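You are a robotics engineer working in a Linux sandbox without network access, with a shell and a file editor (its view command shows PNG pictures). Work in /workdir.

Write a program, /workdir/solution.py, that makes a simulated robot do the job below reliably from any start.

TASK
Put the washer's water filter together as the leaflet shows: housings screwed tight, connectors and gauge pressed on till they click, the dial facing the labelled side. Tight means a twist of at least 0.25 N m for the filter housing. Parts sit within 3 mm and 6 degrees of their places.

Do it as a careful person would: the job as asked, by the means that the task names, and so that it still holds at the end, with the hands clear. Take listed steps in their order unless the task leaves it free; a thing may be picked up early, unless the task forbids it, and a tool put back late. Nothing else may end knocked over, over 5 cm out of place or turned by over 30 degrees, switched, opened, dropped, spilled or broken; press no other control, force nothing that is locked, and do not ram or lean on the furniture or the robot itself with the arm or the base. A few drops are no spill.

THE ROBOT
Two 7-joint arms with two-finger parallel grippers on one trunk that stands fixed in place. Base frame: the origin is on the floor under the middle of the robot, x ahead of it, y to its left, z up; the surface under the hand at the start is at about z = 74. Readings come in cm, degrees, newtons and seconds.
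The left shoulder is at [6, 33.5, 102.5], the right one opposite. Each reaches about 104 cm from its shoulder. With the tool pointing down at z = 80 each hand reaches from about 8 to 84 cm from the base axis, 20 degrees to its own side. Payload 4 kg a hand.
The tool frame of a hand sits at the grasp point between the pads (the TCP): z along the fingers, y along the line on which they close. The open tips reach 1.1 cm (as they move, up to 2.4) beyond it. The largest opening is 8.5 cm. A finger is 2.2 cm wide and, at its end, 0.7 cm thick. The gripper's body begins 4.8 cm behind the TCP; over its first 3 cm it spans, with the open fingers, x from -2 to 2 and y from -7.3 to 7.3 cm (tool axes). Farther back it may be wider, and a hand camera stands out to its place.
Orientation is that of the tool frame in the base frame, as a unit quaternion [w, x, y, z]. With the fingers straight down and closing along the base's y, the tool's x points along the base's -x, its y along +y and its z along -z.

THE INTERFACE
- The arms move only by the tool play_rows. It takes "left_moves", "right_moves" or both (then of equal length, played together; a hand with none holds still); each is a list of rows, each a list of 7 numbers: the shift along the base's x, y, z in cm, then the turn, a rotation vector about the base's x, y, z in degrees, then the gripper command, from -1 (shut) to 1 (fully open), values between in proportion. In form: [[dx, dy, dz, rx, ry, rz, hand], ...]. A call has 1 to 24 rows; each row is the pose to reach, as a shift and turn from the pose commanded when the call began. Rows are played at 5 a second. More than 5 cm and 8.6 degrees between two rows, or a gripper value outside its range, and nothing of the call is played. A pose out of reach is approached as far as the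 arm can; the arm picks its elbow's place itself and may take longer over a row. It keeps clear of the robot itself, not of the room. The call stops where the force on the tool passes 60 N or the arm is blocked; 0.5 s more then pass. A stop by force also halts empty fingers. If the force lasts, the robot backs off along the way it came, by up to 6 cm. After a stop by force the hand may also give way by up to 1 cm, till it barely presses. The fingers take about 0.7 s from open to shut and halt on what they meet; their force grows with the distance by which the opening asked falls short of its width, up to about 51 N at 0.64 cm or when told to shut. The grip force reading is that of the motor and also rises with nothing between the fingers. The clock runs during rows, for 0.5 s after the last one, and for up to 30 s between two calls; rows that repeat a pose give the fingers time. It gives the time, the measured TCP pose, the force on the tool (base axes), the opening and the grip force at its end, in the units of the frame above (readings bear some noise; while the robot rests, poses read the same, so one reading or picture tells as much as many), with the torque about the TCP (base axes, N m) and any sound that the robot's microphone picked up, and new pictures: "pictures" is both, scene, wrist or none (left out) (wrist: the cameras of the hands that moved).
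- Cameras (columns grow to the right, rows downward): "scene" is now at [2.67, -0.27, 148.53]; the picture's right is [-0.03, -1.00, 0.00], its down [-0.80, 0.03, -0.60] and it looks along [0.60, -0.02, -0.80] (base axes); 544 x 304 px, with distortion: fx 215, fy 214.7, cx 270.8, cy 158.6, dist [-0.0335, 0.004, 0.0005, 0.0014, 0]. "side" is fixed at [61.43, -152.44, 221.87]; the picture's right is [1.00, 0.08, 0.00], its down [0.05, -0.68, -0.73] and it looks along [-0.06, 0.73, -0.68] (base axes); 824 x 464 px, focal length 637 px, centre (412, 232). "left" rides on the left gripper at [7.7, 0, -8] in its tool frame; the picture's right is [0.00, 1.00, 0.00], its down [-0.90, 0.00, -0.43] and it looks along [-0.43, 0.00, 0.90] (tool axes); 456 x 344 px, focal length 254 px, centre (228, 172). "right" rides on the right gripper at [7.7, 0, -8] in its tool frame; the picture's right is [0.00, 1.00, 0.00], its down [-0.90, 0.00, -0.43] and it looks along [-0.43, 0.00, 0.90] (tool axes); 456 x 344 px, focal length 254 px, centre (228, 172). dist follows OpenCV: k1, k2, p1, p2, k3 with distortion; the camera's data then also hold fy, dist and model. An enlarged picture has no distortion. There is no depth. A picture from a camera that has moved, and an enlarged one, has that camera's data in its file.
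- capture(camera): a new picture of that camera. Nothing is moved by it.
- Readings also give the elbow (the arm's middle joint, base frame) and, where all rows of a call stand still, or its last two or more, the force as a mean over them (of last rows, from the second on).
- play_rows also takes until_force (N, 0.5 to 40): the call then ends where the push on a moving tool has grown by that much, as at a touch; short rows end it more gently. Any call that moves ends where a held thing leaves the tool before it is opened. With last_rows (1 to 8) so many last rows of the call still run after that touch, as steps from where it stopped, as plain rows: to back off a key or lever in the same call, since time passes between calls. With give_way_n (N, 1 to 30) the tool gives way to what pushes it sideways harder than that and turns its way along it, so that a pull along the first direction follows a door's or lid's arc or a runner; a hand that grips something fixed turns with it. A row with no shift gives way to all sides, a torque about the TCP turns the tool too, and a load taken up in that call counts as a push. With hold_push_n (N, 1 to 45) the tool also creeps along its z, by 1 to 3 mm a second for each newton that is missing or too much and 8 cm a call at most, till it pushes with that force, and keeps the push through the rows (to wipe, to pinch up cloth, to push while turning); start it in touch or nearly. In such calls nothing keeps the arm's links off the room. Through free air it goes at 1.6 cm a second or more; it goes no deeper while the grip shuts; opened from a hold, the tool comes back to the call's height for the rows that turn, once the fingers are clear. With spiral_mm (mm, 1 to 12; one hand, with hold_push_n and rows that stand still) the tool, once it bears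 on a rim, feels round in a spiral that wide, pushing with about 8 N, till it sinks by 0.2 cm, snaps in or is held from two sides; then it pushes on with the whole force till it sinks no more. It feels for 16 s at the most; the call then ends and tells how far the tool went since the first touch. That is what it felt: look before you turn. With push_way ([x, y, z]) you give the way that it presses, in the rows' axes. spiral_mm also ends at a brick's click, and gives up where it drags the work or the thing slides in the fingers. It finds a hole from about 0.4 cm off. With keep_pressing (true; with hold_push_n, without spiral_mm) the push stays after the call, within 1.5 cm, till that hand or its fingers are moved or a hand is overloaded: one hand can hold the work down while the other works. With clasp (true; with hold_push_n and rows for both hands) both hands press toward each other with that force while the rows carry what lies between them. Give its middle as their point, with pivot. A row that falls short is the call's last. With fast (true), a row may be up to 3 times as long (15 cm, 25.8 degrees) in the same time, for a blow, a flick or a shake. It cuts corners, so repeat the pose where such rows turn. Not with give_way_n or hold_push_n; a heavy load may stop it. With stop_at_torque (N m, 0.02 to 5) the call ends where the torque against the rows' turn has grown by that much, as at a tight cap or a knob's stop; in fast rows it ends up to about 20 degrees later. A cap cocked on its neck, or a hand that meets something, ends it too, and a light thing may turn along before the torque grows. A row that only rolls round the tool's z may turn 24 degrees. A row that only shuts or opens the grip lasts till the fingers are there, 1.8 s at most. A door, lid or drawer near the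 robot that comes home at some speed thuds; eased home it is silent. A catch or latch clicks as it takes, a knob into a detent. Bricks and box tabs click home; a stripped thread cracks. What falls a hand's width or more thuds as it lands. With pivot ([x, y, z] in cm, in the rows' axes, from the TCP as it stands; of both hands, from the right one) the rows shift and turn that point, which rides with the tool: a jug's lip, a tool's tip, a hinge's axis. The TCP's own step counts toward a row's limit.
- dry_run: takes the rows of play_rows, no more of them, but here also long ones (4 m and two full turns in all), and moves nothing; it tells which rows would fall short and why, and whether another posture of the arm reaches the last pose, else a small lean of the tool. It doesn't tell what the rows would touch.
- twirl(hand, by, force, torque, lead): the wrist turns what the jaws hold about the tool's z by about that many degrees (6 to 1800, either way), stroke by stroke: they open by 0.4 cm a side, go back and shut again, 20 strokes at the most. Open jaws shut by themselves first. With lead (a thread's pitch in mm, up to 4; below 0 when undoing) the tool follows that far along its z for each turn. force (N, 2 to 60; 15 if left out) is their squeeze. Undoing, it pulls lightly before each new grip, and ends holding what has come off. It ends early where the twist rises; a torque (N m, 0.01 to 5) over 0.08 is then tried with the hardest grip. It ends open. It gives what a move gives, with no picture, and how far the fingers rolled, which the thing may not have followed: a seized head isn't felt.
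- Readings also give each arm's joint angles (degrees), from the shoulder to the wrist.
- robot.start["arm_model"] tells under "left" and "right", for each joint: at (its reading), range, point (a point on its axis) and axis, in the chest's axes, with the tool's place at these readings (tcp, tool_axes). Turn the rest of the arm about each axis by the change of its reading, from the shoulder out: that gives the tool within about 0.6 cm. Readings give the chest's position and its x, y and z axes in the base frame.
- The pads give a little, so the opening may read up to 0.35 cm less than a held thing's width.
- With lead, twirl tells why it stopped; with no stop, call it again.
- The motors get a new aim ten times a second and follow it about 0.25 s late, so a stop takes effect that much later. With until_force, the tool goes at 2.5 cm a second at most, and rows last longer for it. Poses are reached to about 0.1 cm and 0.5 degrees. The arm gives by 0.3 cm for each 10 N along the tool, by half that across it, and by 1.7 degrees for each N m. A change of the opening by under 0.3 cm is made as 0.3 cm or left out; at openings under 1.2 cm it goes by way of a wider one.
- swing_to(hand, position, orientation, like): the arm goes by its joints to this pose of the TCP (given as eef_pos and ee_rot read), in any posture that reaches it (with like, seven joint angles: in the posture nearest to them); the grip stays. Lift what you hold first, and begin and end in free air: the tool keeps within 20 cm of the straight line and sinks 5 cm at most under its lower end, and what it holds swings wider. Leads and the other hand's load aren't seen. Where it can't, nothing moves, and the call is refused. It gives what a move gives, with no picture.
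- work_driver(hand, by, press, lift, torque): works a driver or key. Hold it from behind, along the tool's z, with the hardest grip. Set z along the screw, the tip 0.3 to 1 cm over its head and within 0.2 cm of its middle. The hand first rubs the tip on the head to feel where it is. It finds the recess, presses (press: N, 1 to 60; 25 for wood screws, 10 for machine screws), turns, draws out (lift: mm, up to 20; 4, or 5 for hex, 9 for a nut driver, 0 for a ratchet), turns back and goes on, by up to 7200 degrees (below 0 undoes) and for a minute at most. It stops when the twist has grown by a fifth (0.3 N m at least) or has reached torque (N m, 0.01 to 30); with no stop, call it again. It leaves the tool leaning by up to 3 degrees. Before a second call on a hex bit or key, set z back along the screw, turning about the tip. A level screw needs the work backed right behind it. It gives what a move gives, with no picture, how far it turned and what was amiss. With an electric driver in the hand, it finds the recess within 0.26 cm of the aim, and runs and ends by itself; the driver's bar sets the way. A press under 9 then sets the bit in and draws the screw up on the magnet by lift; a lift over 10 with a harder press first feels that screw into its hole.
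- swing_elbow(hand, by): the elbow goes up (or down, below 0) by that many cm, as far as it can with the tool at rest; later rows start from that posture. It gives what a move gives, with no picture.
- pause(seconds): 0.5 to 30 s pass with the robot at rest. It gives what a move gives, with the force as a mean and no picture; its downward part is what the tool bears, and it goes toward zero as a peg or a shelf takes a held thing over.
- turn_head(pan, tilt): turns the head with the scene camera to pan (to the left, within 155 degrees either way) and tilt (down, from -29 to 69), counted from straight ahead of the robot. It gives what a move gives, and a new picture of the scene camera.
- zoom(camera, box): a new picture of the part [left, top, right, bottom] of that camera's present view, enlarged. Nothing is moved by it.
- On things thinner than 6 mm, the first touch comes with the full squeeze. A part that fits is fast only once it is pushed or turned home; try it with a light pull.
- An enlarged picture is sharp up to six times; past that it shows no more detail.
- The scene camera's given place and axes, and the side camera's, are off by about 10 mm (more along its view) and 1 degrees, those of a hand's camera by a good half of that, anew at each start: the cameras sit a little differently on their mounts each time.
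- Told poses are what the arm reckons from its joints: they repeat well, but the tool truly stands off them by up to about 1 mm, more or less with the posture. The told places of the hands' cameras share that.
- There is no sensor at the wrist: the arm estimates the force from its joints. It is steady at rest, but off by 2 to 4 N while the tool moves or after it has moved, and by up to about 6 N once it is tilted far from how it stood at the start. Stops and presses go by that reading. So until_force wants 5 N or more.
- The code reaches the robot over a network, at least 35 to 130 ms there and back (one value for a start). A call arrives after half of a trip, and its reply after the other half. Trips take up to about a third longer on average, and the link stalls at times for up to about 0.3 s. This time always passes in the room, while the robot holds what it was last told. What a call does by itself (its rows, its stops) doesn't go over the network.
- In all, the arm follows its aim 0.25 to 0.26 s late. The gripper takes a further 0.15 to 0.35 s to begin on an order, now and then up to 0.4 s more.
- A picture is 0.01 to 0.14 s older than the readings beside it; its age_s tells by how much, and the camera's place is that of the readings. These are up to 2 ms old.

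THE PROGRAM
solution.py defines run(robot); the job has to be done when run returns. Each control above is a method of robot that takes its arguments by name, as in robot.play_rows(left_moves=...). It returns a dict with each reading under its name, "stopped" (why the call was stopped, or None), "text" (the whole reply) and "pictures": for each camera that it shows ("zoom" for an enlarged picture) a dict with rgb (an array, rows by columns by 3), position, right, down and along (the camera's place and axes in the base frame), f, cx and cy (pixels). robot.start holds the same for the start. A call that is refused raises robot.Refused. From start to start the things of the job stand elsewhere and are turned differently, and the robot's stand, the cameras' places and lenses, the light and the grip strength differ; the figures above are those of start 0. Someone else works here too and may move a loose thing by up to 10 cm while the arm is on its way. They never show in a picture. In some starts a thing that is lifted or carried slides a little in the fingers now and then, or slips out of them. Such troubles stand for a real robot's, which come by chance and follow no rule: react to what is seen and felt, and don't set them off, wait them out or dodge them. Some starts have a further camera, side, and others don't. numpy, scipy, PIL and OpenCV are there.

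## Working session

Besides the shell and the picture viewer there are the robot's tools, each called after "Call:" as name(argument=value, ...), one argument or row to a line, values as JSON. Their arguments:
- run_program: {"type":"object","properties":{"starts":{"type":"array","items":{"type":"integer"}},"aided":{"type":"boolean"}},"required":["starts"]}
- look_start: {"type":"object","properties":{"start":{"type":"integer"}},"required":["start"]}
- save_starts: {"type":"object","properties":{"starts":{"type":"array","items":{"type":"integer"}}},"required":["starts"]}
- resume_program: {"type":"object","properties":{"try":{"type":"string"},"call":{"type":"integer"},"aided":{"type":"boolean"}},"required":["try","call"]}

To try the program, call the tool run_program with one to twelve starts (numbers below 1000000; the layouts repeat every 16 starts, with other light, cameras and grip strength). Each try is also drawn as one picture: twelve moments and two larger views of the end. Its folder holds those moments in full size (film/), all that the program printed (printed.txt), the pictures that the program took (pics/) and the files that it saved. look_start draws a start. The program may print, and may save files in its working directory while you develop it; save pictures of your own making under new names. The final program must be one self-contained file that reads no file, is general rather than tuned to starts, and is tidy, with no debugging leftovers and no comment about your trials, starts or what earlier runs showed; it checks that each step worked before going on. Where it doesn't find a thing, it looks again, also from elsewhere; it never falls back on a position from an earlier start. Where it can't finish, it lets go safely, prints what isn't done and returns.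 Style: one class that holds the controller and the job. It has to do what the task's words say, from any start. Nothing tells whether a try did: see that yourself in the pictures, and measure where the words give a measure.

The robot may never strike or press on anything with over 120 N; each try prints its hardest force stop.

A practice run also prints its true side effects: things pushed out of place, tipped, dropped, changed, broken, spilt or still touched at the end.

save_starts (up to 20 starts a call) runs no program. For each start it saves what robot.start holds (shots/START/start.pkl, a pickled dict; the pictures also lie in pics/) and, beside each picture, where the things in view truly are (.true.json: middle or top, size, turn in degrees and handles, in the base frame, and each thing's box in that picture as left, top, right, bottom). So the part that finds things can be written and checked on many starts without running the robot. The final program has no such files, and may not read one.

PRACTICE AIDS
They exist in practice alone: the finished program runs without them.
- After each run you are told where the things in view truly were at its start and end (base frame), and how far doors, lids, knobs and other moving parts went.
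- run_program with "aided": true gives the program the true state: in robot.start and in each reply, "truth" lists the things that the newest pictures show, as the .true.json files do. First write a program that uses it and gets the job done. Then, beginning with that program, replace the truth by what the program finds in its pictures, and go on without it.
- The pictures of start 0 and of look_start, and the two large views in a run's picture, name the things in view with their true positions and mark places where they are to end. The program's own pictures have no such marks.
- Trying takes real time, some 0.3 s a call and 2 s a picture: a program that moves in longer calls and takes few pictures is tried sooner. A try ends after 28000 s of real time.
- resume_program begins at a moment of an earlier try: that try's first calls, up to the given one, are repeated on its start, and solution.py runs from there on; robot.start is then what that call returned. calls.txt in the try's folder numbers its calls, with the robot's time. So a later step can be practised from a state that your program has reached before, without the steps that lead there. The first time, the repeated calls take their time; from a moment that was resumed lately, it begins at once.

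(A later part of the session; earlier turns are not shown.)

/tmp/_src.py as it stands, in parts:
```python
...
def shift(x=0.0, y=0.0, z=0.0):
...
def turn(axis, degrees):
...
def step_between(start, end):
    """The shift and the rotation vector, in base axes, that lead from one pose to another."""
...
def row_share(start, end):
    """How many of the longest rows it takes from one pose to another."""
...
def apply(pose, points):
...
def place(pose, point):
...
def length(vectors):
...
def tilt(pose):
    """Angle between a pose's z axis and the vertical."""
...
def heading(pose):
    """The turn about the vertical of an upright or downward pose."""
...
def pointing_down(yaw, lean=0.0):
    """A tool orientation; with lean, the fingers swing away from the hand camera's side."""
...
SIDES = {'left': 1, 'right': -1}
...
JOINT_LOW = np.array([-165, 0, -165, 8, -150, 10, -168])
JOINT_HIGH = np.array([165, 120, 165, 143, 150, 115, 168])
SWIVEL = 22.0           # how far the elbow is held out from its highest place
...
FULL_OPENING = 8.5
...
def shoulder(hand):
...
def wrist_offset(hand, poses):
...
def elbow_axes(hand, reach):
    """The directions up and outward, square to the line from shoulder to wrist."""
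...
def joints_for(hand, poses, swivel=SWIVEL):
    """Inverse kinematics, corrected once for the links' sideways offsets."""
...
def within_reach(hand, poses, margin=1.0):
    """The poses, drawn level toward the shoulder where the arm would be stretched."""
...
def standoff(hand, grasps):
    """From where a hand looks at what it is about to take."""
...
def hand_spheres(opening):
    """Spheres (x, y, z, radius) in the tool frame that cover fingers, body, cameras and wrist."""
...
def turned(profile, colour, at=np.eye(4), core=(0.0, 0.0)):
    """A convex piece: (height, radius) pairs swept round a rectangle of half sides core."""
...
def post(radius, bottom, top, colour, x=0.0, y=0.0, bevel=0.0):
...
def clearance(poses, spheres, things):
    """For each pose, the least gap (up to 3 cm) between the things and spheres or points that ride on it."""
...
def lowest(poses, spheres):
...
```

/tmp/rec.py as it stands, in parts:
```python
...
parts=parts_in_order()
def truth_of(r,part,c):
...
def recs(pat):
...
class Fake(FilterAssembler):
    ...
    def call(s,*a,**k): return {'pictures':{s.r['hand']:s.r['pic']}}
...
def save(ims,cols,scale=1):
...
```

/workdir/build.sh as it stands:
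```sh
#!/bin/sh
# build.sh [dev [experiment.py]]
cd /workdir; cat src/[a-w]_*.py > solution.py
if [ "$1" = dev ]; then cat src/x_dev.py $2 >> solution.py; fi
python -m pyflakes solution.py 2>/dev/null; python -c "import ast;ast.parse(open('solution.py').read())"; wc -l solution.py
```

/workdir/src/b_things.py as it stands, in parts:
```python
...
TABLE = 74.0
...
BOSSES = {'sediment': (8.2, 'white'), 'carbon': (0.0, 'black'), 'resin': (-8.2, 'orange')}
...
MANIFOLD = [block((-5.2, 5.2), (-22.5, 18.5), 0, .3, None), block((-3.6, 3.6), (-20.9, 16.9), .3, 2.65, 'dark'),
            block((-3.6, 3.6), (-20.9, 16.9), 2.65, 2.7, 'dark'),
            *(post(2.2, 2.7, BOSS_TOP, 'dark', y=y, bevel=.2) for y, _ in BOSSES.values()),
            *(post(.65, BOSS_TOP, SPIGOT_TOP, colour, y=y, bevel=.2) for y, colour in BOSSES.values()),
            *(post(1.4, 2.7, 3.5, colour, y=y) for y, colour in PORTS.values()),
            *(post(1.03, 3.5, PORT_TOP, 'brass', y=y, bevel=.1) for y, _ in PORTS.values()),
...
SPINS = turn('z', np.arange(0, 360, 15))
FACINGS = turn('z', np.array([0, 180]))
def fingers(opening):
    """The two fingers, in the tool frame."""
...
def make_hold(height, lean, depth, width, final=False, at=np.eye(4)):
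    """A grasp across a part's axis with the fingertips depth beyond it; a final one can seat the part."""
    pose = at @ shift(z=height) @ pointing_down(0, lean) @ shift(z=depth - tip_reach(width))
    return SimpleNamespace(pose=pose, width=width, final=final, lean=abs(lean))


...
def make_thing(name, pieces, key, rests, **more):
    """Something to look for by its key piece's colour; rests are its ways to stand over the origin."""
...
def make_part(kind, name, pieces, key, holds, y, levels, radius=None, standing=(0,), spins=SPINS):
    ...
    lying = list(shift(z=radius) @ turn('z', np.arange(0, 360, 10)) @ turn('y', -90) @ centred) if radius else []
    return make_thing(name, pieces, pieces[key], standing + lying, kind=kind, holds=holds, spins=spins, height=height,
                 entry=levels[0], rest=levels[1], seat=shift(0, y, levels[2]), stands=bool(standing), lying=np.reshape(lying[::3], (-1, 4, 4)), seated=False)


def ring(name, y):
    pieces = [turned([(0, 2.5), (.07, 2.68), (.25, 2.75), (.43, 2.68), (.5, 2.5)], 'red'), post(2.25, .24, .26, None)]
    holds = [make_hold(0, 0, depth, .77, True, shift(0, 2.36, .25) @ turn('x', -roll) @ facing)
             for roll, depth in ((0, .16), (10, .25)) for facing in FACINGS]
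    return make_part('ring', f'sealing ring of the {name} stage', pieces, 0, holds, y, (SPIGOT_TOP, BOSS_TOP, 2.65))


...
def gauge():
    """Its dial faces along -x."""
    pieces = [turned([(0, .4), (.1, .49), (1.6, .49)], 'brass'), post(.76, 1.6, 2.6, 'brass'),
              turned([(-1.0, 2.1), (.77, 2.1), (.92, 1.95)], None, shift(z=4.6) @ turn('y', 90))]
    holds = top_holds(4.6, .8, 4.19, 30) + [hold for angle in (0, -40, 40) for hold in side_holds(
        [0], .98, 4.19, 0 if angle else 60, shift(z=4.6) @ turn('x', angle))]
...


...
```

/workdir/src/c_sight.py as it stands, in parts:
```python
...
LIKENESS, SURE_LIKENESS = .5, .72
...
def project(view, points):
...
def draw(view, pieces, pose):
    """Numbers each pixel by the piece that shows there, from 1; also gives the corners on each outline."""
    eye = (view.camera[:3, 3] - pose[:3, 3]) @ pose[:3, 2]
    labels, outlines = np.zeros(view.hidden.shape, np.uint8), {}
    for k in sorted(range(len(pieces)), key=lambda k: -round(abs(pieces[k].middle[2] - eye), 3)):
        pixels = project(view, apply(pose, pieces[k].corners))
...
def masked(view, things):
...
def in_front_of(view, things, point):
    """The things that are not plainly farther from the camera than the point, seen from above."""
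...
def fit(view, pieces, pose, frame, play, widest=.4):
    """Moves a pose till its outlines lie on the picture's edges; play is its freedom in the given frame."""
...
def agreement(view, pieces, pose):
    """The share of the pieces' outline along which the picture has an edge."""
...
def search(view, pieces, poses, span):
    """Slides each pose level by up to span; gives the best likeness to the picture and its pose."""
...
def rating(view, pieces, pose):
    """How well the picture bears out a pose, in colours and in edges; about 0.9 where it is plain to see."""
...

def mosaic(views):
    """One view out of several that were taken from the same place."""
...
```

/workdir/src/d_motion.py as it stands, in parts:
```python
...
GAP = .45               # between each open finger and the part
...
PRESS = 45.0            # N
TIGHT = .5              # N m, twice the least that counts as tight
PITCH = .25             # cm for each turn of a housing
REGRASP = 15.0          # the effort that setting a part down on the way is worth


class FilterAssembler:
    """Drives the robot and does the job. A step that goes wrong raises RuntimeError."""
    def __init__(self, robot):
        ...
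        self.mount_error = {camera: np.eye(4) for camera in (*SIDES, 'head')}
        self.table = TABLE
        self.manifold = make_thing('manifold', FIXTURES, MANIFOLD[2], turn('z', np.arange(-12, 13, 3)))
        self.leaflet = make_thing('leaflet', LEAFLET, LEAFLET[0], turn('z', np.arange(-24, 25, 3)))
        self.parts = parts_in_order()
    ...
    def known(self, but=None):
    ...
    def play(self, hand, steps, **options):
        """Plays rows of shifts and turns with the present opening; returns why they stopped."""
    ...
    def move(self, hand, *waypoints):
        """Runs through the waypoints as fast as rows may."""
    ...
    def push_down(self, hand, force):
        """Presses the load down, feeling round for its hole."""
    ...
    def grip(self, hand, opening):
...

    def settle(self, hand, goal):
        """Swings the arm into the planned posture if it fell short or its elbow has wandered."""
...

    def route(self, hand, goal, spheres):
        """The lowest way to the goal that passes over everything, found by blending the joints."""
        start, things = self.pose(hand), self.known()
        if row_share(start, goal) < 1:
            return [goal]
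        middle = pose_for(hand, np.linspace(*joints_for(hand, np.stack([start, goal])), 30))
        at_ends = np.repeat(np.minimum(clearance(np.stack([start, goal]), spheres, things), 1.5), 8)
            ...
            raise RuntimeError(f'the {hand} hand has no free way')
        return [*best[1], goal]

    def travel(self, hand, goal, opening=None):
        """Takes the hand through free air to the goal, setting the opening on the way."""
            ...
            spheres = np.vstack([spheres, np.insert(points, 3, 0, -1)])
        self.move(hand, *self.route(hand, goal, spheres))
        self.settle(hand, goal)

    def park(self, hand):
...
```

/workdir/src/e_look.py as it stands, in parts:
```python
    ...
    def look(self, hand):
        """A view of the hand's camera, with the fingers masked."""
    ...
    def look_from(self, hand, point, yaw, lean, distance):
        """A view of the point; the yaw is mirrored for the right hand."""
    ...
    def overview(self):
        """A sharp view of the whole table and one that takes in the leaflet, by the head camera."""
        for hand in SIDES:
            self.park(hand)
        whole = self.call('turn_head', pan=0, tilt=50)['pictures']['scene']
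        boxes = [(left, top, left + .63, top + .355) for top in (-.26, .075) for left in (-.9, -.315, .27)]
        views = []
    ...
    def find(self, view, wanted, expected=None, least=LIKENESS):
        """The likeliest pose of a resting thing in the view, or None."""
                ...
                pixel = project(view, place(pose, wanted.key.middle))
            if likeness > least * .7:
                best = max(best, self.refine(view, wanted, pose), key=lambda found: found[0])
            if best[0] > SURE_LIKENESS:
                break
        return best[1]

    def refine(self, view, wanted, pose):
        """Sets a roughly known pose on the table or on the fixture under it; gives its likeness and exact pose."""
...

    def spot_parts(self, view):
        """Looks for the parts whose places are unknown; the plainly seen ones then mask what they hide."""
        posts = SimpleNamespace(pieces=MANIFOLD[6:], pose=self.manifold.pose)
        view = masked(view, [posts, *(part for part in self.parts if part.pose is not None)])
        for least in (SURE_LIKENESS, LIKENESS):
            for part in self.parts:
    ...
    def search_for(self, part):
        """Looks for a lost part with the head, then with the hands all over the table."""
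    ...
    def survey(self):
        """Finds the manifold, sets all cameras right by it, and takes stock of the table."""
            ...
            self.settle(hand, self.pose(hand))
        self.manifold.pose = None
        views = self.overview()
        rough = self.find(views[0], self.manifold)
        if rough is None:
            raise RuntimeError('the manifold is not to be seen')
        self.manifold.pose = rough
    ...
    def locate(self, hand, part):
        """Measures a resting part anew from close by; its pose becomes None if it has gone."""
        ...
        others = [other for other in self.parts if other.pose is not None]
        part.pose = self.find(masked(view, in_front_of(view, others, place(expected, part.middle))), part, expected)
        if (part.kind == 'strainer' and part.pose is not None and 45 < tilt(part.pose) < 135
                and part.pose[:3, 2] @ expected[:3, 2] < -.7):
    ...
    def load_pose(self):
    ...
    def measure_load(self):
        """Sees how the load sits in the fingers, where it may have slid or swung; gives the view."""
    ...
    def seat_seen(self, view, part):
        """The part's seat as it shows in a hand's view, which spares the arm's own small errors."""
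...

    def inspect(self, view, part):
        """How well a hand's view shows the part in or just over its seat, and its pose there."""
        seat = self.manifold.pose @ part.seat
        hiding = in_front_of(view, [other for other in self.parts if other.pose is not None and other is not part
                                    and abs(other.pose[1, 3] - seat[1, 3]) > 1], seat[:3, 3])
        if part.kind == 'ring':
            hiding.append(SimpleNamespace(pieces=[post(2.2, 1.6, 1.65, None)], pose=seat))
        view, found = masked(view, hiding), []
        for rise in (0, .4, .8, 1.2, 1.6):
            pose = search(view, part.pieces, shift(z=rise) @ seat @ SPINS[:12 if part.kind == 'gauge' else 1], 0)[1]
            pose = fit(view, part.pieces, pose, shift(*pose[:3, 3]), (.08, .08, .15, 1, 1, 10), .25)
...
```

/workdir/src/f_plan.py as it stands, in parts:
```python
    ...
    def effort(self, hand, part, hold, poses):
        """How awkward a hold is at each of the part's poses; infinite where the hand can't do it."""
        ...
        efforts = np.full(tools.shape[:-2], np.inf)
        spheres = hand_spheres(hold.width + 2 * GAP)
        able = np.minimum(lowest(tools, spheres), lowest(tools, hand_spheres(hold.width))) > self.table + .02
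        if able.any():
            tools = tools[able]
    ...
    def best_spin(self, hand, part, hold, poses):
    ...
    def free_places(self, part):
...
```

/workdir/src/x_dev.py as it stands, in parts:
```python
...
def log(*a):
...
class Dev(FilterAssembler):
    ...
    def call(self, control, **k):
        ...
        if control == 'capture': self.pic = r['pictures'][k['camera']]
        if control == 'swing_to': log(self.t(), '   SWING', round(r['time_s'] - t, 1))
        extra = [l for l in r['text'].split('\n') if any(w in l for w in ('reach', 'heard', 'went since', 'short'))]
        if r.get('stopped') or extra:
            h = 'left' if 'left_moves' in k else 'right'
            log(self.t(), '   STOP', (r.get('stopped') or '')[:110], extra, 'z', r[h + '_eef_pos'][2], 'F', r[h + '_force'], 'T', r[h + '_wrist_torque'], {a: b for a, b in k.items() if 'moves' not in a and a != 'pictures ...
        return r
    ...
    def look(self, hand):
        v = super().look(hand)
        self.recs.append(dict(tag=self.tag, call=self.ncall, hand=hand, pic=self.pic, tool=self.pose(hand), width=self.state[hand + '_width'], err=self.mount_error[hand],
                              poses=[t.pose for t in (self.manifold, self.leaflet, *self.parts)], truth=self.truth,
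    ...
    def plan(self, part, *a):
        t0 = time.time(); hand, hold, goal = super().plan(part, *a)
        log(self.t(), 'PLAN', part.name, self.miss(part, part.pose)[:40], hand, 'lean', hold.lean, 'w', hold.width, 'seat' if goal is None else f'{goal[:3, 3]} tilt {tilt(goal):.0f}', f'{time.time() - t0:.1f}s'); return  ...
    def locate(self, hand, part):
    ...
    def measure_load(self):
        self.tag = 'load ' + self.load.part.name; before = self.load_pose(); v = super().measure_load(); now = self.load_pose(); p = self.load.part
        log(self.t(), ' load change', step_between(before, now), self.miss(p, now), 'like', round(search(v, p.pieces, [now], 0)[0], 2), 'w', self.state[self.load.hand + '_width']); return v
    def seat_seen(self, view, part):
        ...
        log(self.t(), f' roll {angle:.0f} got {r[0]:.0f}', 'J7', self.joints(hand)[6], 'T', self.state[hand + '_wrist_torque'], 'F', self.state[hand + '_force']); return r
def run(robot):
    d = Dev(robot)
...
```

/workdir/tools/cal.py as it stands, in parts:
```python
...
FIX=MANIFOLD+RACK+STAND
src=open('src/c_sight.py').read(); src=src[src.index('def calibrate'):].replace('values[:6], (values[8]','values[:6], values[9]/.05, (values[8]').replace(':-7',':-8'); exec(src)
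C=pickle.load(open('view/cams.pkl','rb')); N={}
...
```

```bash
cd /workdir; python - <<'E'
p='src/d_motion.py'; s=open(p).read()
s=s.replace("""TIGHT = .5              # N m, twice the least that counts as tight
PITCH = .25             # cm for each turn of a housing
""","""TIGHT = .6              # N m, well over the least that counts as tight
PITCH = 2.5             # mm for each turn of a housing
""")
s=s.replace("""        self.table = TABLE
""","""        self.table = TABLE
        self.gaze = GAZES[0]
""")
s=s.replace("""REGRASP = 15.0          # the effort that setting a part down on the way is worth
""","""REGRASP = 15.0          # the effort that setting a part down on the way is worth
GAZES = [(0, 50), (12, 54), (-12, 46)]
""")
a=s.index("    def settle("); b=s.index("    def route(")
s=s[:a]+'''    def reached(self, hand, goal):
        miss = step_between(self.pose(hand), goal)
        return length(miss[:3]) < .5 and length(miss[3:]) < 2

    def cramped(self, hand, goal):
        """Tells whether the elbow has wandered so far that the arm could not work at the goal."""
        up, out = elbow_axes(hand, wrist_offset(hand, self.pose(hand)))
        elbow = self.state[f'{hand}_elbow'] - shoulder(hand)
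        swivel = np.degrees(np.arctan2(elbow @ out, elbow @ up))
        joints = joints_for(hand, goal @ shift(z=np.array([0, 8])), swivel)
        spare = np.minimum(joints - JOINT_LOW, JOINT_HIGH - joints).min()
        return abs(swivel - SWIVEL) > (30 if spare > 10 else 10) or self.joints(hand)[[1, 5]].min() < 0

    def swing(self, hand, goal, spheres):
        """Swings the arm into its planned posture, high over the goal since the tool strays on the way."""
        raised = within_reach(hand, shift(z=np.arange(0, 25, 3)) @ goal)
        wide = spheres + (0, 0, 0, 4)
        room = np.minimum(clearance(raised, wide, self.known()), lowest(raised, wide) - self.table - 3)
        safe = raised[np.minimum(room, 1).argmax()]
        self.move(hand, safe)
        x, y, z, w = Rotation.from_matrix(safe[:3, :3]).as_quat()
        self.call('swing_to', hand=hand, position=safe[:3, 3].tolist(), orientation=[w, x, y, z],
                  like=joints_for(hand, safe).tolist())

'''+s[b:]
s=s.replace('''        """The lowest way to the goal that passes over everything, found by blending the joints."""''','''        """The lowest way over everything to a pose above the goal, found by blending the joints."""''')
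s=s.replace("            return [goal]\n","            return [start]\n").replace("        return [*best[1], goal]\n","        return best[1]\n")
s=s.replace('''        self.move(hand, *self.route(hand, goal, spheres))
        self.settle(hand, goal)
''','''        for again in (False, True):
            way = self.route(hand, goal, spheres)
            self.move(hand, *way)
            if again or self.cramped(hand, goal) or not self.reached(hand, way[-1]):
                self.swing(hand, way[-1], spheres)
            self.move(hand, way[-1], goal)
            if self.reached(hand, goal):
                return
        raise RuntimeError(f'the {hand} arm falls short')
''')
open(p,'w').write(s)

p='src/e_look.py'; s=open(p).read()
s=s.replace("whole = self.call('turn_head', pan=0, tilt=50)['pictures']['scene']","whole = self.call('turn_head', pan=self.gaze[0], tilt=self.gaze[1])['pictures']['scene']")
s=s.replace('''            if likeness > least * .7:
                best = max(best, self.refine(view, wanted, pose), key=lambda found: found[0])
''','''            if likeness > least * .7:
                merit, pose = self.refine(view, wanted, pose)
                if expected is not None and length(place(pose - expected, wanted.middle)) < 1.5:
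                    merit += .15
                if merit > best[0]:
                    best = merit, pose
''')
s=s.replace('''        posts = SimpleNamespace(pieces=MANIFOLD[6:], pose=self.manifold.pose)
        view = masked(view, [posts, *(part for part in self.parts if part.pose is not None)])
''','''        view = masked(view, [self.posts(), *(part for part in self.parts if part.pose is not None)])
''')
s=s.replace('''    def spot_parts(''','''    def posts(self):
        """The spigots and ports, whose colours the parts share."""
        return SimpleNamespace(pieces=MANIFOLD[6:], pose=self.manifold.pose)

    def spot_parts(''')
s=s.replace('''        part.pose = self.find(masked(view, in_front_of(view, others, place(expected, part.middle))), part, expected)
''','''        hiding = in_front_of(view, others, place(expected, part.middle))
        part.pose = self.find(masked(view, [self.posts(), *hiding]), part, expected)
''')
s=s.replace('''        for hand in SIDES:
            self.settle(hand, self.pose(hand))
        self.manifold.pose = None
''','''        self.manifold.pose = None
        for hand in SIDES:
            if self.cramped(hand, self.pose(hand)):
                self.swing(hand, self.pose(hand), hand_spheres(FULL_OPENING))
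''')
a=s.index("    def inspect(")
s=s[:a]+'''    def look_at_seat(self, part):
        """A view of the part's seat from the labelled side."""
        middle = place(self.manifold.pose @ part.seat, part.middle)
        return self.look_from(self.hand_for(part), middle, 0, 20, 21 if part.kind == 'gauge' else 26)

    def inspect(self, view, part):
        """The part's pose if the view shows it in or just over its seat, or else None."""
        seat = self.manifold.pose @ part.seat
        beside = [other for other in self.parts if other.pose is not None and abs(other.pose[1, 3] - seat[1, 3]) > 1]
        boss = [SimpleNamespace(pieces=[post(2.2, 1.6, 1.65, None)], pose=seat)] * (part.kind == 'ring')
        view, fits = masked(view, in_front_of(view, beside, seat[:3, 3]) + boss), []
        for rise in (0, .4, .8, 1.2, 1.6):
            pose = search(view, part.pieces, shift(z=rise) @ seat @ SPINS[:12 if part.kind == 'gauge' else 1], 0)[1]
            fits.append(fit(view, part.pieces, pose, shift(*pose[:3, 3]), (.08, .08, .15, 1, 1, 10), .25))
        pose = max(fits, key=lambda pose: agreement(view, part.pieces, pose) - pose[2, 3] / 20)
        return pose if rating(view, part.pieces, pose) > LIKENESS + .04 else None
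'''
open(p,'w').write(s)

p='src/c_sight.py'; s=open(p).read()
s=s.replace('''def mosaic(''','''def shows_dial(view, pose):
    """Tells whether the gauge's face toward the camera bears marks; its back is plain."""
    side = np.sign((view.camera[:3, 3] - pose[:3, 3]) @ pose[:3, 0])
    face = np.dstack([np.full((33, 33), .95 * side), *np.mgrid[-1.6:1.61:.1, 3:6.21:.1]])
    pixels = project(view, apply(pose, face)).astype(np.float32)
    shades = cv2.remap(view.rgb[..., 1], pixels, None, cv2.INTER_LINEAR)
    darker = 1 - shades / (cv2.medianBlur(cv2.medianBlur(shades, 5), 5) + 1e-3)
    return np.mean(darker[length(face[..., 1:] - (0, 4.6)) < 1.6] > .12)


def mosaic(''')
open(p,'w').write(s)

p='src/b_things.py'; s=open(p).read()
s=s.replace("""    holds = [make_hold(0, 0, depth, .77, True, shift(0, 2.36, .25) @ turn('x', -roll) @ facing)
             for roll, depth in ((0, .16), (10, .25)) for facing in FACINGS]
""","""    holds = [make_hold(0, 0, .16, .77, True, shift(0, 2.36, .25) @ facing) for facing in FACINGS]
""")
s=s.replace("width=width, final=final, lean=abs(lean))","width=width, final=final)")
s=s.replace("""    return make_thing(name, pieces, pieces[key], standing + lying, kind=kind, holds=holds, spins=spins, height=height,
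                 entry=levels[0], rest=levels[1], seat=shift(0, y, levels[2]), stands=bool(standing), lying=np.reshape(lying[::3], (-1, 4, 4)), seated=False)
""","""    return make_thing(name, pieces, pieces[key], standing + lying, kind=kind, holds=holds, spins=spins, height=height,
                      entry=levels[0], rest=levels[1], seat=shift(0, y, levels[2]), stands=bool(standing),
                      lying=np.reshape(lying[::3], (-1, 4, 4)), seated=False)
""")
open(p,'w').write(s)
E
cat > src/g_job.py <<'E'

    # ---------------------------------------------------------------------------- handling

    def hand_for(self, part):
        """The hand on the side of the part's seat."""
        return 'left' if place(self.manifold.pose, part.seat[:3, 3])[1] > 0 else 'right'

    def take(self, hand, part, hold, grasp):
        """Goes down to the grasp from its standoff and shuts the fingers on the part."""
        if part.kind == 'ring':     # its wall is held only if the tips stand on what it lies on
            self.feel(hand, grasp @ shift(z=-1))
            left = self.feel(hand, grasp @ shift(z=.22), .2)
        else:
            self.move(hand, grasp @ shift(z=-5.5))
            left = self.feel(hand, grasp)
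        if left > .45:
            raise RuntimeError(f'the {hand} hand met something on its way to the {part.name}')
        if abs(self.grip(hand, 0) - hold.width) > .4:
            raise RuntimeError(f'the {hand} hand missed the {part.name}')
        in_part = hold.pose @ np.linalg.inv(grasp) @ self.pose(hand)
        self.load, part.pose = SimpleNamespace(hand=hand, part=part, pose=in_part, width=hold.width), None

    def pick(self, hand, part, hold):
        """Takes the part after a close look at it; gives False if it was not where it had been."""
        grasp = self.best_spin(hand, part, hold, part.pose @ part.spins) @ hold.pose
        self.travel(hand, standoff(hand, grasp), hold.width + 2 * GAP)
        before = place(part.pose, part.middle)
        self.locate(hand, part)
        if (part.pose is None or length(place(part.pose, part.middle) - before) > 1.5
                or np.isinf(self.effort(hand, part, hold, part.pose @ part.spins).min())):
            return False
        grasp = self.best_spin(hand, part, hold, part.pose @ part.spins) @ hold.pose
        if row_share(self.pose(hand), standoff(hand, grasp)) > 1.5:
            self.travel(hand, standoff(hand, grasp))
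        self.take(hand, part, hold, grasp)
        self.clicked = False
        self.move(hand, shift(z=2.5) @ self.pose(hand))
        return True

    def take_in_seat(self, part, hold, poses):
        """Takes hold of a part that stands in its seat; gives the hand."""
        hand = self.hand_for(part)
        grasp = self.best_spin(hand, part, hold, poses) @ hold.pose
        self.travel(hand, standoff(hand, grasp), hold.width + 2 * GAP)
        self.take(hand, part, hold, grasp)
        return hand

    def open_hand(self, hand):
        narrow = self.load is not None and self.load.part.kind == 'ring'
        if self.load:
            self.load.part.pose, self.load = self.load_pose(), None
        self.grip(hand, self.state[f'{hand}_width'] + (.55 if narrow else 2 * GAP))

    def draw_back(self, hand):
        self.move(hand, self.pose(hand) @ shift(z=-4), standoff(hand, self.pose(hand)))

    def let_go(self):
        hand = self.load.hand
        self.open_hand(hand)
        self.draw_back(hand)

    def put_down(self, poses):
        """Sets the load on the table in the handiest of the poses."""
        hand, part = self.load.hand, self.load.part
        goal = self.best_spin(hand, part, self.load, poses)
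        self.travel(hand, shift(z=2.5) @ goal @ self.load.pose)
        self.measure_load()
        self.move(hand, shift(z=1) @ goal @ self.load.pose)
        self.feel(hand, shift(z=-.15) @ goal @ self.load.pose, .25)
        self.let_go()

    def put_in(self):
        """Lowers the load into its seat till it rests there."""
        hand, part = self.load.hand, self.load.part
        planned = self.seat_for_planning(part)
        spin = np.linalg.inv(planned) @ self.best_spin(hand, part, self.load, planned @ SPINS)
        above, rest = (shift(z=height - part.seat[2, 3]) for height in (part.entry + 1, part.rest))
        self.travel(hand, shift(z=.5) @ above @ self.manifold.pose @ part.seat @ spin @ self.load.pose)
        for _ in range(3):
            tool = self.seat_seen(self.measure_load(), part) @ spin @ self.load.pose
            self.move(hand, above @ tool)
            if part.kind == 'ring':
                self.feel(hand, rest @ tool)
                return
            if part.kind == 'housing':
                self.feel(hand, shift(z=1) @ rest @ tool)
            if self.feel(hand, shift(z=-.15) @ rest @ tool, .25) > .4:
                self.push_down(hand, 10)
                self.feel(hand, shift(z=-.15) @ rest @ tool, .25)
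            if self.pose(hand)[2, 3] - (rest @ tool)[2, 3] < .7:
                return
            self.move(hand, shift(z=.5) @ above @ tool)
        raise RuntimeError(f'the {part.name} does not go in')

    # --------------------------------------------------------------------------- fastening

    def screw_on(self, hand, part):
        """Screws the housing down till it stands up to the twist twice running."""
        height = self.pose(hand)[2, 3]
        self.open_hand(hand)
        axis = place(self.manifold.pose, part.seat[:3, 3])
        self.move(hand, shift(axis[0], axis[1], height) @ pointing_down(heading(self.pose(hand))))
        for angle, torque in [(1200, TIGHT)] + [(200, TIGHT)] * 3 + [(200, .6 * TIGHT)] * 2:
            reply = self.call('twirl', hand=hand, by=angle, force=25, torque=torque, lead=PITCH)
            if reply['stopped'] and 'twist' not in reply['stopped']:
                raise RuntimeError(reply['stopped'])
            if reply['stopped'] and reply['fingers rolled'] < 20:
                return
        raise RuntimeError(f'the {part.name} does not get tight')

    def press_on(self, hand, part):
        """Presses the held connector till it clicks."""
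        for _ in range(3):
            if not self.clicked:
                self.push_down(hand, PRESS)
        if not self.clicked:
            raise RuntimeError(f'the {part.name} does not click')
        self.open_hand(hand)

    def turn_gauge(self, gauge, yaw):
        """Turns the gauge from the given yaw to none, lifted a little so that it can't latch askew."""
        hold = make_hold(5.3, 0, 1.2, 1.98, at=turn('z', 90))
        ends = shift(*gauge.pose[:3, 3]) @ turn('z', heading(self.manifold.pose) + np.array([[yaw], [0]])) @ FACINGS
        start, end = ends[:, self.effort(self.hand_for(gauge), gauge, hold, ends).sum(0).argmin()]
        hand = self.take_in_seat(gauge, hold, start[None])
        angle = (self.joints(hand)[6] - joints_for(hand, end @ hold.pose)[6]) * SIDES[hand]
        self.move(hand, *shift(z=.3) @ start @ turn('z', np.linspace(0, angle, 9)[:-1]) @ hold.pose,
                  shift(z=.3) @ end @ hold.pose)
        self.feel(hand, end @ hold.pose)
        self.let_go()

    def press_gauge(self, gauge):
        """Presses on the gauge's top with the shut fingers."""
        hand, hold = self.hand_for(gauge), make_hold(gauge.height, 0, 0, 0, at=turn('z', 90))
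        top = self.best_spin(hand, gauge, hold, self.manifold.pose @ gauge.seat @ FACINGS) @ hold.pose
        self.travel(hand, top @ shift(z=-3), 0)
        self.feel(hand, top, .4)
        self.play(hand, np.zeros((10, 6)), hold_push_n=PRESS)
        self.draw_back(hand)

    def set_gauge(self, gauge):
        """Turns the gauge in its port till the dial faces the labelled side, then presses it till it clicks."""
        for _ in range(7):
            view = self.look_at_seat(gauge)
            gauge.pose = self.inspect(view, gauge)
            if gauge.pose is None:
                raise RuntimeError('the gauge is not in its port')
            yaw = (heading(gauge.pose) - heading(self.manifold.pose) + 90) % 180 - 90
            if abs(yaw) < 45 and not shows_dial(view, gauge.pose) > .03:
                yaw += 180
            if abs(yaw) > 4.5:
                self.turn_gauge(gauge, yaw)
            elif not self.clicked:
                self.press_gauge(gauge)
            else:
                return view
        raise RuntimeError('the gauge is not on as it should be')

    def fasten(self, part):
        """Fastens the part that has been put in its seat, and checks that it is home."""
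        if part.kind in ('housing', 'connector') and not self.load:
            self.take_in_seat(part, part.holds[0], part.pose @ SPINS)
        hand = self.load.hand if self.load else None
        if part.kind == 'housing':
            self.screw_on(hand, part)
        elif part.kind == 'connector':
            self.press_on(hand, part)
        elif hand:
            self.open_hand(hand)
        if hand:
            self.draw_back(hand)
        if part.kind == 'gauge':
            view = self.set_gauge(part)
        else:
            view = self.look(hand) if hand else self.look_at_seat(part)
        if not (self.is_home(view, part) or self.is_home(self.look_at_seat(part), part)):
            raise RuntimeError(f'the {part.name} does not sit right')
        part.pose, part.seated = self.manifold.pose @ part.seat, True

    def is_home(self, view, part):
        pose = self.inspect(view, part)
        return pose is not None and length((pose - self.manifold.pose @ part.seat)[:3, 3]) < .3

    # ---------------------------------------------------------------------------- the steps

    def advance(self, part, only_aside):
        """One move of a part toward its seat, and what fastens it there."""
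        if part.pose is None:
            self.search_for(part)
        hand, hold, goal = self.plan(part, only_aside)
        if not self.pick(hand, part, hold):
            return
        if goal is None:
            self.put_in()
            self.fasten(part)
        else:
            self.put_down(goal @ (SPINS if tilt(goal) < 45 else part.spins))

    def free_hands(self):
        """Sets down what is held, unless it is in its seat, and draws back a hand that is low over the table."""
        if self.load:
            hand, part = self.load.hand, self.load.part
            if length((self.load_pose() - self.manifold.pose @ part.seat)[:3, 3]) > 1.7:
                self.move(hand, shift(z=2.5) @ self.pose(hand))
                rests = np.array([np.eye(4)] * part.stands + list(part.lying))
                self.put_down((self.free_places(part)[:6, None, None] @ rests[:, None] @ part.spins).reshape(-1, 4, 4))
        for hand in SIDES:
            if self.pose(hand)[2, 3] < self.table + 16:
                self.open_hand(hand)
                self.draw_back(hand)

    def take_up_again(self, part):
        """After a mishap, fastens the part if it is in its seat; else it has to be looked for."""
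        self.free_hands()
        part.pose = None
        part.pose = self.inspect(self.look_at_seat(part), part)
        if part.pose is not None and (part.kind in ('housing', 'connector', 'gauge')
                                      or (part.pose - self.manifold.pose @ part.seat)[2, 3] < .3):
            self.fasten(part)

    def hemmed_in(self, part):
        """Tells whether a late part lies where the housings will leave no room for a hand."""
        if part.pose is None or part.kind in ('ring', 'cartridge', 'housing'):
            return False
        x, y, _ = place(np.linalg.inv(self.manifold.pose) @ part.pose, part.middle)
        return min(np.hypot(x, y - boss) for boss, _ in BOSSES.values()) < 8.5

    def work_on(self, part, only_aside=False):
        """Fits a part, or only moves it out of a tight spot, looking again after each mishap."""
        mishap = False
        for _ in range(16):
            try:
                if mishap:
                    self.take_up_again(part)
                else:
                    self.advance(part, only_aside)
                mishap = False
            except RuntimeError as trouble:
                print(f'Looking again, as {trouble}.')
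                mishap = True
            if part.seated or only_aside and not mishap and part.pose is not None and not self.hemmed_in(part):
                return
        if not only_aside:
            raise RuntimeError(f'the {part.name} could not be fitted')

    def prepare(self):
        """Surveys the table, with the head turned another way each time that it fails."""
        for self.gaze in GAZES:
            try:
                return self.survey()
            except RuntimeError as trouble:
                print(f'Looking again, as {trouble}.')
        raise RuntimeError('the table could not be surveyed')

    def withdraw(self):
        for _ in range(3):
            try:
                self.free_hands()
                for hand in SIDES:
                    self.park(hand)
                return
            except RuntimeError as trouble:
                print(f'The hands are not clear yet, as {trouble}.')

    def run(self):
        try:
            self.prepare()
            for part in filter(self.hemmed_in, self.parts):
                self.work_on(part, only_aside=True)
            for part in self.parts:
                self.work_on(part)
        except RuntimeError as trouble:
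            print(f'Stopped, as {trouble}.')
        self.withdraw()
        missing = [part.name for part in self.parts if not part.seated]
        print(f'Not fitted: {", ".join(missing)}.' if missing else 'The filter is put together.')


def run(robot):
    FilterAssembler(robot).run()
E
python - <<'E'
p='/workdir/src/f_plan.py'; s=open(p).read()
s=s.replace("""        spheres = hand_spheres(hold.width + 2 * GAP)
        able = np.minimum(lowest(tools, spheres), lowest(tools, hand_spheres(hold.width))) > self.table + .02
""","""        spheres = np.vstack([hand_spheres(hold.width + 2 * GAP), hand_spheres(hold.width)])
        able = lowest(tools, spheres) > self.table + .02
""")
open(p,'w').write(s)
p='/workdir/src/x_dev.py'; s=open(p).read()
a=s.index("    def inspect("); b=s.index("def run(robot)")
s=s[:a]+'''    def inspect(self, view, part):
        self.recs[-1]['tag'] = 'inspect ' + part.name; P = super().inspect(view, part)
        log(self.t(), ' inspect', None if P is None else ((P - self.manifold.pose @ part.seat)[:3, 3], round(agreement(view, part.pieces, P), 2)), self.miss(part, P), *(['yaw', round(heading(P), 1), 'dial', shows_dial(view, P)] if part.kind == 'gauge' and P is not None else [])); return P
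    def work_on(self, part, only_aside=False):
        self.troubles = 0; super().work_on(part, only_aside)
    def take_up_again(self, part):
        self.troubles += 1
        if self.troubles > 5: raise ValueError('too many troubles')
        super().take_up_again(part)
'''+s[b:]
s=s.replace("'lean', hold.lean,","'hold', [h is hold for h in part.holds].index(True),")
s=s.replace("""        if control == 'swing_to':""","""        if control == 'twirl': log(self.t(), '   twirl', k['by'], r['fingers rolled'], r['strokes'], r['stopped'])
        if control == 'swing_to':""")
s=s.replace("if r.get('stopped') or extra:","if control != 'twirl' and (r.get('stopped') or extra):")
s=s.replace("h = 'left' if 'left_moves' in k else 'right'","h = k.get('hand') or ('left' if 'left_moves' in k else 'right')")
s=s.replace("(r.get('stopped') or '')[:110]","(r.get('stopped') or '').split('; the comm')[0].replace('the force on the tool changed by as much as was asked', 'touch')[11:130]")
s=s.replace("if 'moves' not in a and a != 'pictures'}","if a in ('hold_push_n', 'position')}")
s=s.replace("""log(self.t(), ' load change', step_between(before, now), self.miss(p, now), 'like', round(search(v, p.pieces, [now], 0)[0], 2),""","""log(self.t(), ' load change', step_between(before, now), self.miss(p, now)[-45:], 'agree', round(agreement(v, p.pieces, now), 2),""")
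s=s.replace("""        v = super().look(hand)
""","""        v = super().look(hand); tag, self.tag = self.tag, 'other'
""").replace("dict(tag=self.tag,","dict(tag=tag,")
open(p,'w').write(s)
E
./build.sh dev
cat > /tmp/l.py <<'E'
exec(open('/workdir/tools/rec.py').read())
for r in recs('019_*'):
    if r['tag']=='inspect gauge' and r['call']<505:
        f=Fake(r); g=f.parts[-1]; v=f.look(r['hand']); t=truth_of(r,g,np.zeros(3)); P=f.inspect(v,g)
        print(r['call'],t['yaw'],None if P is None else (round(heading(P),1),shows_dial(v,P)),end='; ')
E
python /tmp/l.py; cat /tmp/p.py | head -30
```

```text
1507 solution.py
443 -165.0 (np.float64(104.9), np.float64(0.0163727959697733)); 444 -165.0 (np.float64(104.8), np.float64(0.021410579345088162)); 459 90.0 (np.float64(0.4), np.float64(0.0)); 460 90.0 (np.float64(0.4), np.float64(0.0)); 461 90.0 (np.float64(1.2), np.float64(0.0)); 473 -70.0 (np.float64(23.3), np.float64(0.11712846347607053)); 474 -70.0 (np.float64(23.4), np.float64(0.11335012594458438)); 475 -70.0 (np.float64(23.4), np.float64(0.11964735516372796)); 490 -70.0 (np.float64(23.8), np.float64(0.11460957178841309)); 491 -70.0 (np.float64(23.7), np.float64(0.11964735516372796)); 492 -70.0 (np.float64(23.5), np.float64(0.10957178841309824)); 401 166.0 (np.float64(74.7), np.float64(0.0)); 402 166.0 (np.float64(74.9), np.float64(0.0)); 416 90.0 (np.float64(42.9), np.float64(0.0012594458438287153)); 417 90.0 (np.float64(43.7), np.float64(0.0012594458438287153)); 418 90.0 (np.float64(43.8), np.float64(0.0012594458438287153)); 430 -70.0 (np.float64(23.0), np.float64(0.11712846347607053)); 431 -70.0 (np.float64(22.8), np.float64(0.11460957178841309)); 432 -70.0 (np.float64(23.3), np.float64(0.11586901763224182)); 447 -70.0 (np.float64(23.0), np.float64(0.11838790931989925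)); 448 -70.0 (np.float64(22.7), np.float64(0.11586901763224182)); 449 -70.0 (np.float64(23.3), np.float64(0.11335012594458438)); only='abcdef'
exec(open('/workdir/tools/dev.py').read())
F=pickle.load(open('view/found.pkl','rb'))
for d in RUNS[int(sys.argv[1])::int(sys.argv[2])]:
    A=FilterAssembler(SimpleNamespace(start={}))
    for t,p in zip((A.manifold,A.leaflet,*A.parts),F[d]): t.pose=p
    for kind in ('ring', 'housing'):
        alike = [part for part in A.parts if part.kind == kind]
        for part, pose in zip(alike, sorted((part.pose for part in alike), key=lambda pose: -pose[1, 3])): part.pose = pose
    print(d,A.manifold.pose[:2,3])
    for p in A.parts:
        worst=0; t0=time.time(); txt=f'  {p.name[-18:]:18} {place(p.pose,p.middle)[:2].round()}'
        try:
            for k in range(4):
                hand,hold,goal=A.plan(p)
                e1=A.effort(hand,p,hold,p.pose@p.spins).min(); G=A.seat_for_planning(p) if goal is None else goal
                e2=A.effort(hand,p,hold,G@SPINS).min()
                txt+=f' | {hand[0]} lean{hold.lean} {e1:.0f}+{e2:.0f} '+('seat' if goal is None else f'{"up" if tilt(goal)<5 else "lie"}{goal[:2,3].round()}')
                worst=max(worst,e1-12*(p.kind=="ring"),e2)
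                if goal is None: break
                p.pose=goal
        except RuntimeError as e: txt+=' FAIL '+str(e)
        p.pose=A.manifold.pose@p.seat; p.seated=True
        if "FAIL" in txt or txt.count("|")>{"ring":1,"cartridge":1,"strainer":1,"gauge":1}.get(p.kind,2) or worst>9: print(txt,f"{time.time()-t0:.1f}s")
```

```bash
cd /workdir; python - <<'E'
p='src/b_things.py'; s=open(p).read()
s=s.replace("""    pieces = [turned([(0, .4), (.1, .49), (1.6, .49)], 'brass'), post(.76, 1.6, 2.6, 'brass'),
              turned([(-1.0, 2.1), (.77, 2.1), (.92, 1.95)], None, shift(z=4.6) @ turn('y', 90))]
""","""    case = [[(-1.0, 2.1), (.77, 2.1), (.92, 1.95)], [(-1.0, 2.0), (-.99, 2.0)], [(.91, 1.97), (.92, 1.97)]]
    pieces = [turned([(0, .4), (.1, .49), (1.6, .49)], 'brass'), post(.76, 1.6, 2.6, 'brass'),
              *(turned(profile, None, shift(z=4.6) @ turn('y', 90)) for profile in case)]
""")
open(p,'w').write(s)
p='src/c_sight.py'; s=open(p).read()
s=s.replace("""    eye = (view.camera[:3, 3] - pose[:3, 3]) @ pose[:3, 2]
""","""    eye = (view.camera[:3, 3] - pose[:3, 3]) @ pose[:3, :3]
    depths = [abs(piece.middle[2] - eye[2]) + 1e-4 * length(piece.middle - eye) for piece in pieces]
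""").replace("for k in sorted(range(len(pieces)), key=lambda k: -round(abs(pieces[k].middle[2] - eye), 3)):","for k in np.argsort(depths)[::-1]:")
open(p,'w').write(s)
p='src/e_look.py'; s=open(p).read()
s=s.replace("""        view, fits = masked(view, in_front_of(view, beside, seat[:3, 3]) + boss), []
        for rise in (0, .4, .8, 1.2, 1.6):
            pose = search(view, part.pieces, shift(z=rise) @ seat @ SPINS[:12 if part.kind == 'gauge' else 1], 0)[1]
            fits.append(fit(view, part.pieces, pose, shift(*pose[:3, 3]), (.08, .08, .15, 1, 1, 10), .25))
""","""        view = masked(view, in_front_of(view, beside, seat[:3, 3]) + boss)
        guesses = shift(z=np.arange(0, 1.7, .4))[:, None] @ seat @ (SPINS if part.kind == 'gauge' else SPINS[:1])
        fits = [fit(view, part.pieces, guess, shift(*guess[:3, 3]), (.08, .08, .15, 1, 1, 10), .25)
                for guess in guesses.reshape(-1, 4, 4)]
""")
open(p,'w').write(s)
E
cat > /tmp/l.py <<'E'
exec(open('/workdir/tools/rec.py').read())
ims=[]
for r in recs('019_*'):
    if r['tag']=='inspect gauge' and r['call'] in (443,459,473,401,416,430):
        f=Fake(r); g=f.parts[-1]; v=f.look(r['hand']); t=truth_of(r,g,np.zeros(3)); t0=time.time(); P=f.inspect(v,g)
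        print(r['call'],t['yaw']+90,None if P is None else (round(heading(P),1),round(shows_dial(v,P),2),round(agreement(v,g.pieces,P),2),round(rating(v,g.pieces,P),2),place(P,g.middle)-t['centre']),round(time.time()-t0,1))
        ims.append(overlay(v,[(g.pieces,P)],4,(place(P,(0,0,4)),400)))
save(ims,6,.7)
E
python /tmp/l.py; python /tmp/h.py | grep -v "^runs" | grep "gau" | cut -c1-150
```

```text
Traceback (most recent call last):
  File "/tmp/l.py", line 5, in <module>
    f=Fake(r); g=f.parts[-1]; v=f.look(r['hand']); t=truth_of(r,g,np.zeros(3)); t0=time.time(); P=f.inspect(v,g)
                                ~~~~~~^^^^^^^^^^^
  File "/tmp/_src.py", line 885, in look
    view = make_view(picture, camera_pose(picture) @ self.mount_error[hand], own + carried + self.known())
  File "/tmp/_src.py", line 424, in make_view
    pixels = np.argwhere(~cover(view, things))[::23]
                          ~~~~~^^^^^^^^^^^^^^
  File "/tmp/_src.py", line 490, in cover
    labels |= draw(view, thing.pieces, thing.pose)[0]
              ~~~~^^^^^^^^^^^^^^^^^^^^^^^^^^^^^^^^
  File "/tmp/_src.py", line 481, in draw
    cv2.fillConvexPoly(labels, np.round(pixels[hull] * 16).astype(np.int32), k + 1, shift=4)
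    ~~~~~~~~~~~~~~~~~~^^^^^^^^^^^^^^^^^^^^^^^^^^^^^^^^^^^^^^^^^^^^^^^^^^^^^^^^^^^^^^^^^^^^^^
cv2.error: OpenCV(4.12.0) :-1: error: (-5:Bad argument) in function 'fillConvexPoly'
> Overload resolution failed:
>  - Scalar value for argument 'color' is not numeric
>  - Scalar value for argument 'color' is not numeric

Traceback (most recent call last):
  File "/tmp/h.py", line 15, in <module>
    A.leaflet.pose=A.find(make_view(s,camera_pose(s)@err,A.known()),A.leaflet); t2=time.time()
                          ~~~~~~~~~^^^^^^^^^^^^^^^^^^^^^^^^^^^^^^^^
  File "/tmp/_src.py", line 424, in make_view
    pixels = np.argwhere(~cover(view, things))[::23]
                          ~~~~~^^^^^^^^^^^^^^
  File "/tmp/_src.py", line 490, in cover
    labels |= draw(view, thing.pieces, thing.pose)[0]
              ~~~~^^^^^^^^^^^^^^^^^^^^^^^^^^^^^^^^
  File "/tmp/_src.py", line 481, in draw
    cv2.fillConvexPoly(labels, np.round(pixels[hull] * 16).astype(np.int32), k + 1, shift=4)
    ~~~~~~~~~~~~~~~~~~^^^^^^^^^^^^^^^^^^^^^^^^^^^^^^^^^^^^^^^^^^^^^^^^^^^^^^^^^^^^^^^^^^^^^^
cv2.error: OpenCV(4.12.0) :-1: error: (-5:Bad argument) in function 'fillConvexPoly'
> Overload resolution failed:
>  - Scalar value for argument 'color' is not numeric
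>  - Scalar value for argument 'color' is not numeric
```

View /tmp/o.png

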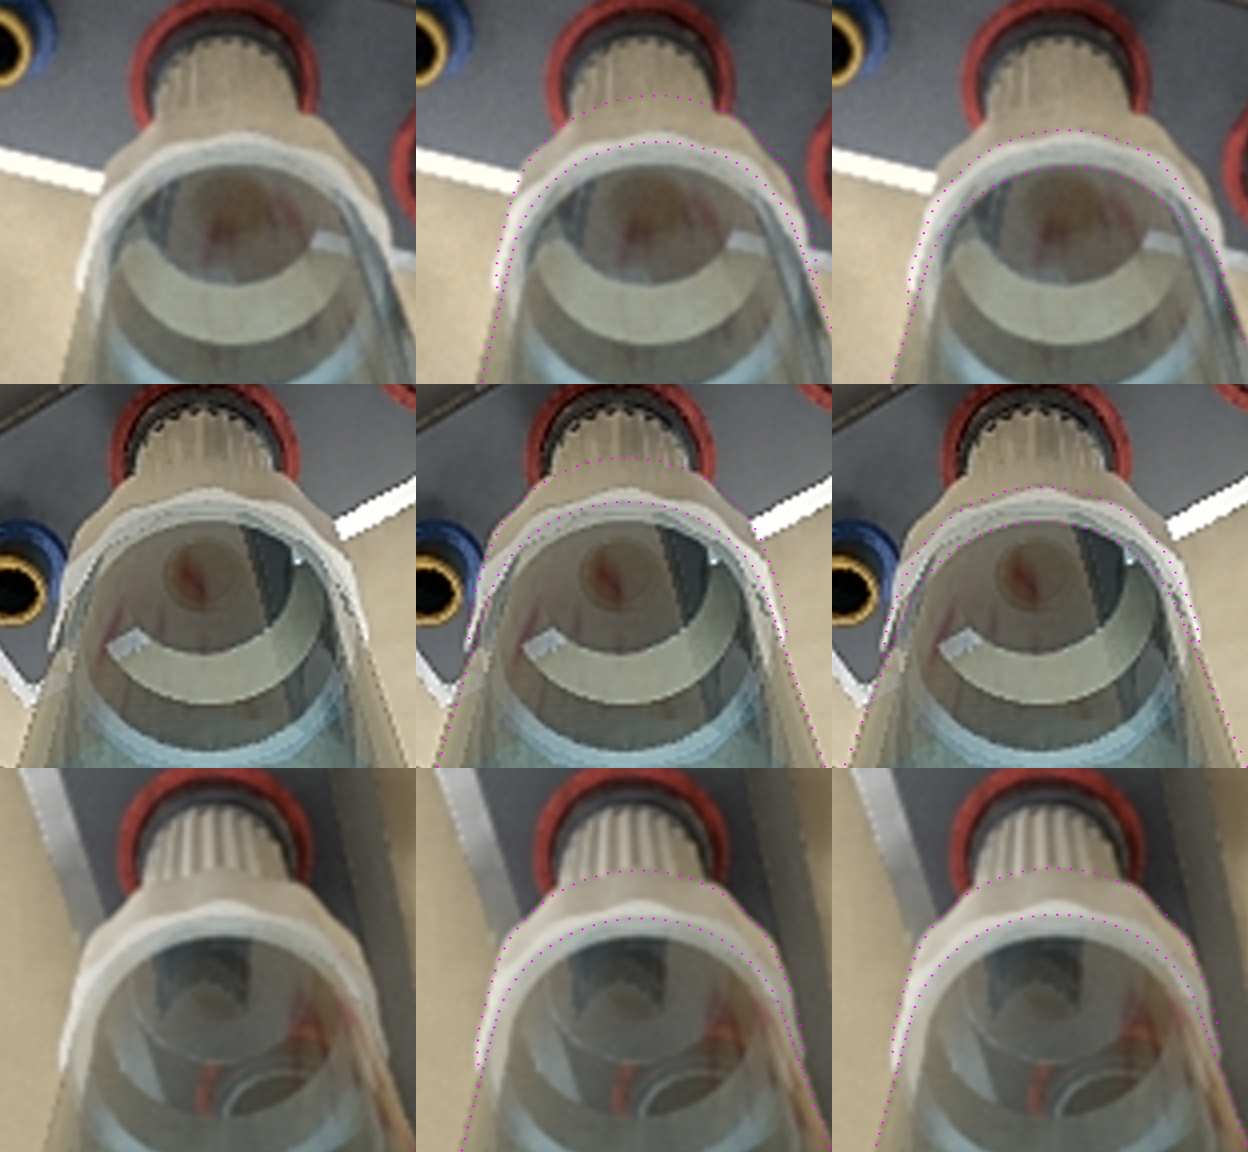

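```bash
cd /workdir; sed -i 's/for k in np.argsort(depths)\[::-1\]:/for k in np.argsort(depths)[::-1].tolist():/' src/c_sight.py; python /tmp/l.py | sed 's/np.float64//g'; python /tmp/h.py | grep -v "^runs" | grep "gau" | cut -c1-110
```

```text
443 -75.0 ((-75.5), (0.02), (0.65), (0.73), array([-0.09,  0.06, -0.03])) 1.1
459 180.0 ((-179.5), (0.0), (0.62), (0.71), array([-0.06, -0.02, -0.15])) 1.1
473 20.0 ((-163.9), (0.11), (0.72), (0.77), array([-0.05, -0.01, -0.16])) 1.1
401 256.0 ((-104.2), (0.0), (0.67), (0.73), array([ 0.01, -0.04, -0.07])) 1.2
416 180.0 ((180.0), (0.0), (0.65), (0.72), array([ 0.03,  0.05, -0.13])) 1.3
430 20.0 ((15.0), (0.13), (0.71), (0.75), array([ 0.01,  0.06, -0.05])) 1.3
    {'gau': [0.71, 0.38, 0.71, 0.71, 0.41, 0.71, 0.38, 0.71, 0.71, 0.41]}
    {'gau': [0.64, 0.64, 0.45, 0.64, 0.64, 0.45]}
    {'strst': [0.63, 0.61, 0.63, 0.61], 'gau': [0.7, 0.44, 0.45, 0.45, 0.7, 0.44, 0.45, 0.45]}
    ['gauge [-0.72  0.14  0.57]']
    {'strst': [0.58, 0.56, 0.59, 0.58, 0.56, 0.59], 'gau': [0.64, 0.47, 0.42, 0.43, 0.63, 0.64, 0.47, 0.42, 0.
    {'gau': [0.64, 0.45, 0.43, 0.46, 0.45, 0.64, 0.64, 0.64, 0.45, 0.43, 0.46, 0.45, 0.34, 0.64, 0.64]}
    {'gau': [0.68, 0.69, 0.49, 0.49, 0.46, 0.69, 0.68, 0.69, 0.49, 0.49, 0.46, 0.3, 0.34, 0.69]}
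    {'gau': [0.69, 0.45, 0.44, 0.44, 0.69, 0.69, 0.28, 0.45, 0.44, 0.44, 0.69]}
    ['gauge [-0.96  0.4   1.06]']
    {'gau': [0.57, 0.47, 0.43, 0.43, 0.57, 0.57, 0.57, 0.47, 0.43, 0.43, 0.24, 0.57, 0.35, 0.57]}
    {'gau': [0.67, 0.67, 0.49, 0.51, 0.44, 0.67, 0.67, 0.49, 0.51, 0.44]}
```

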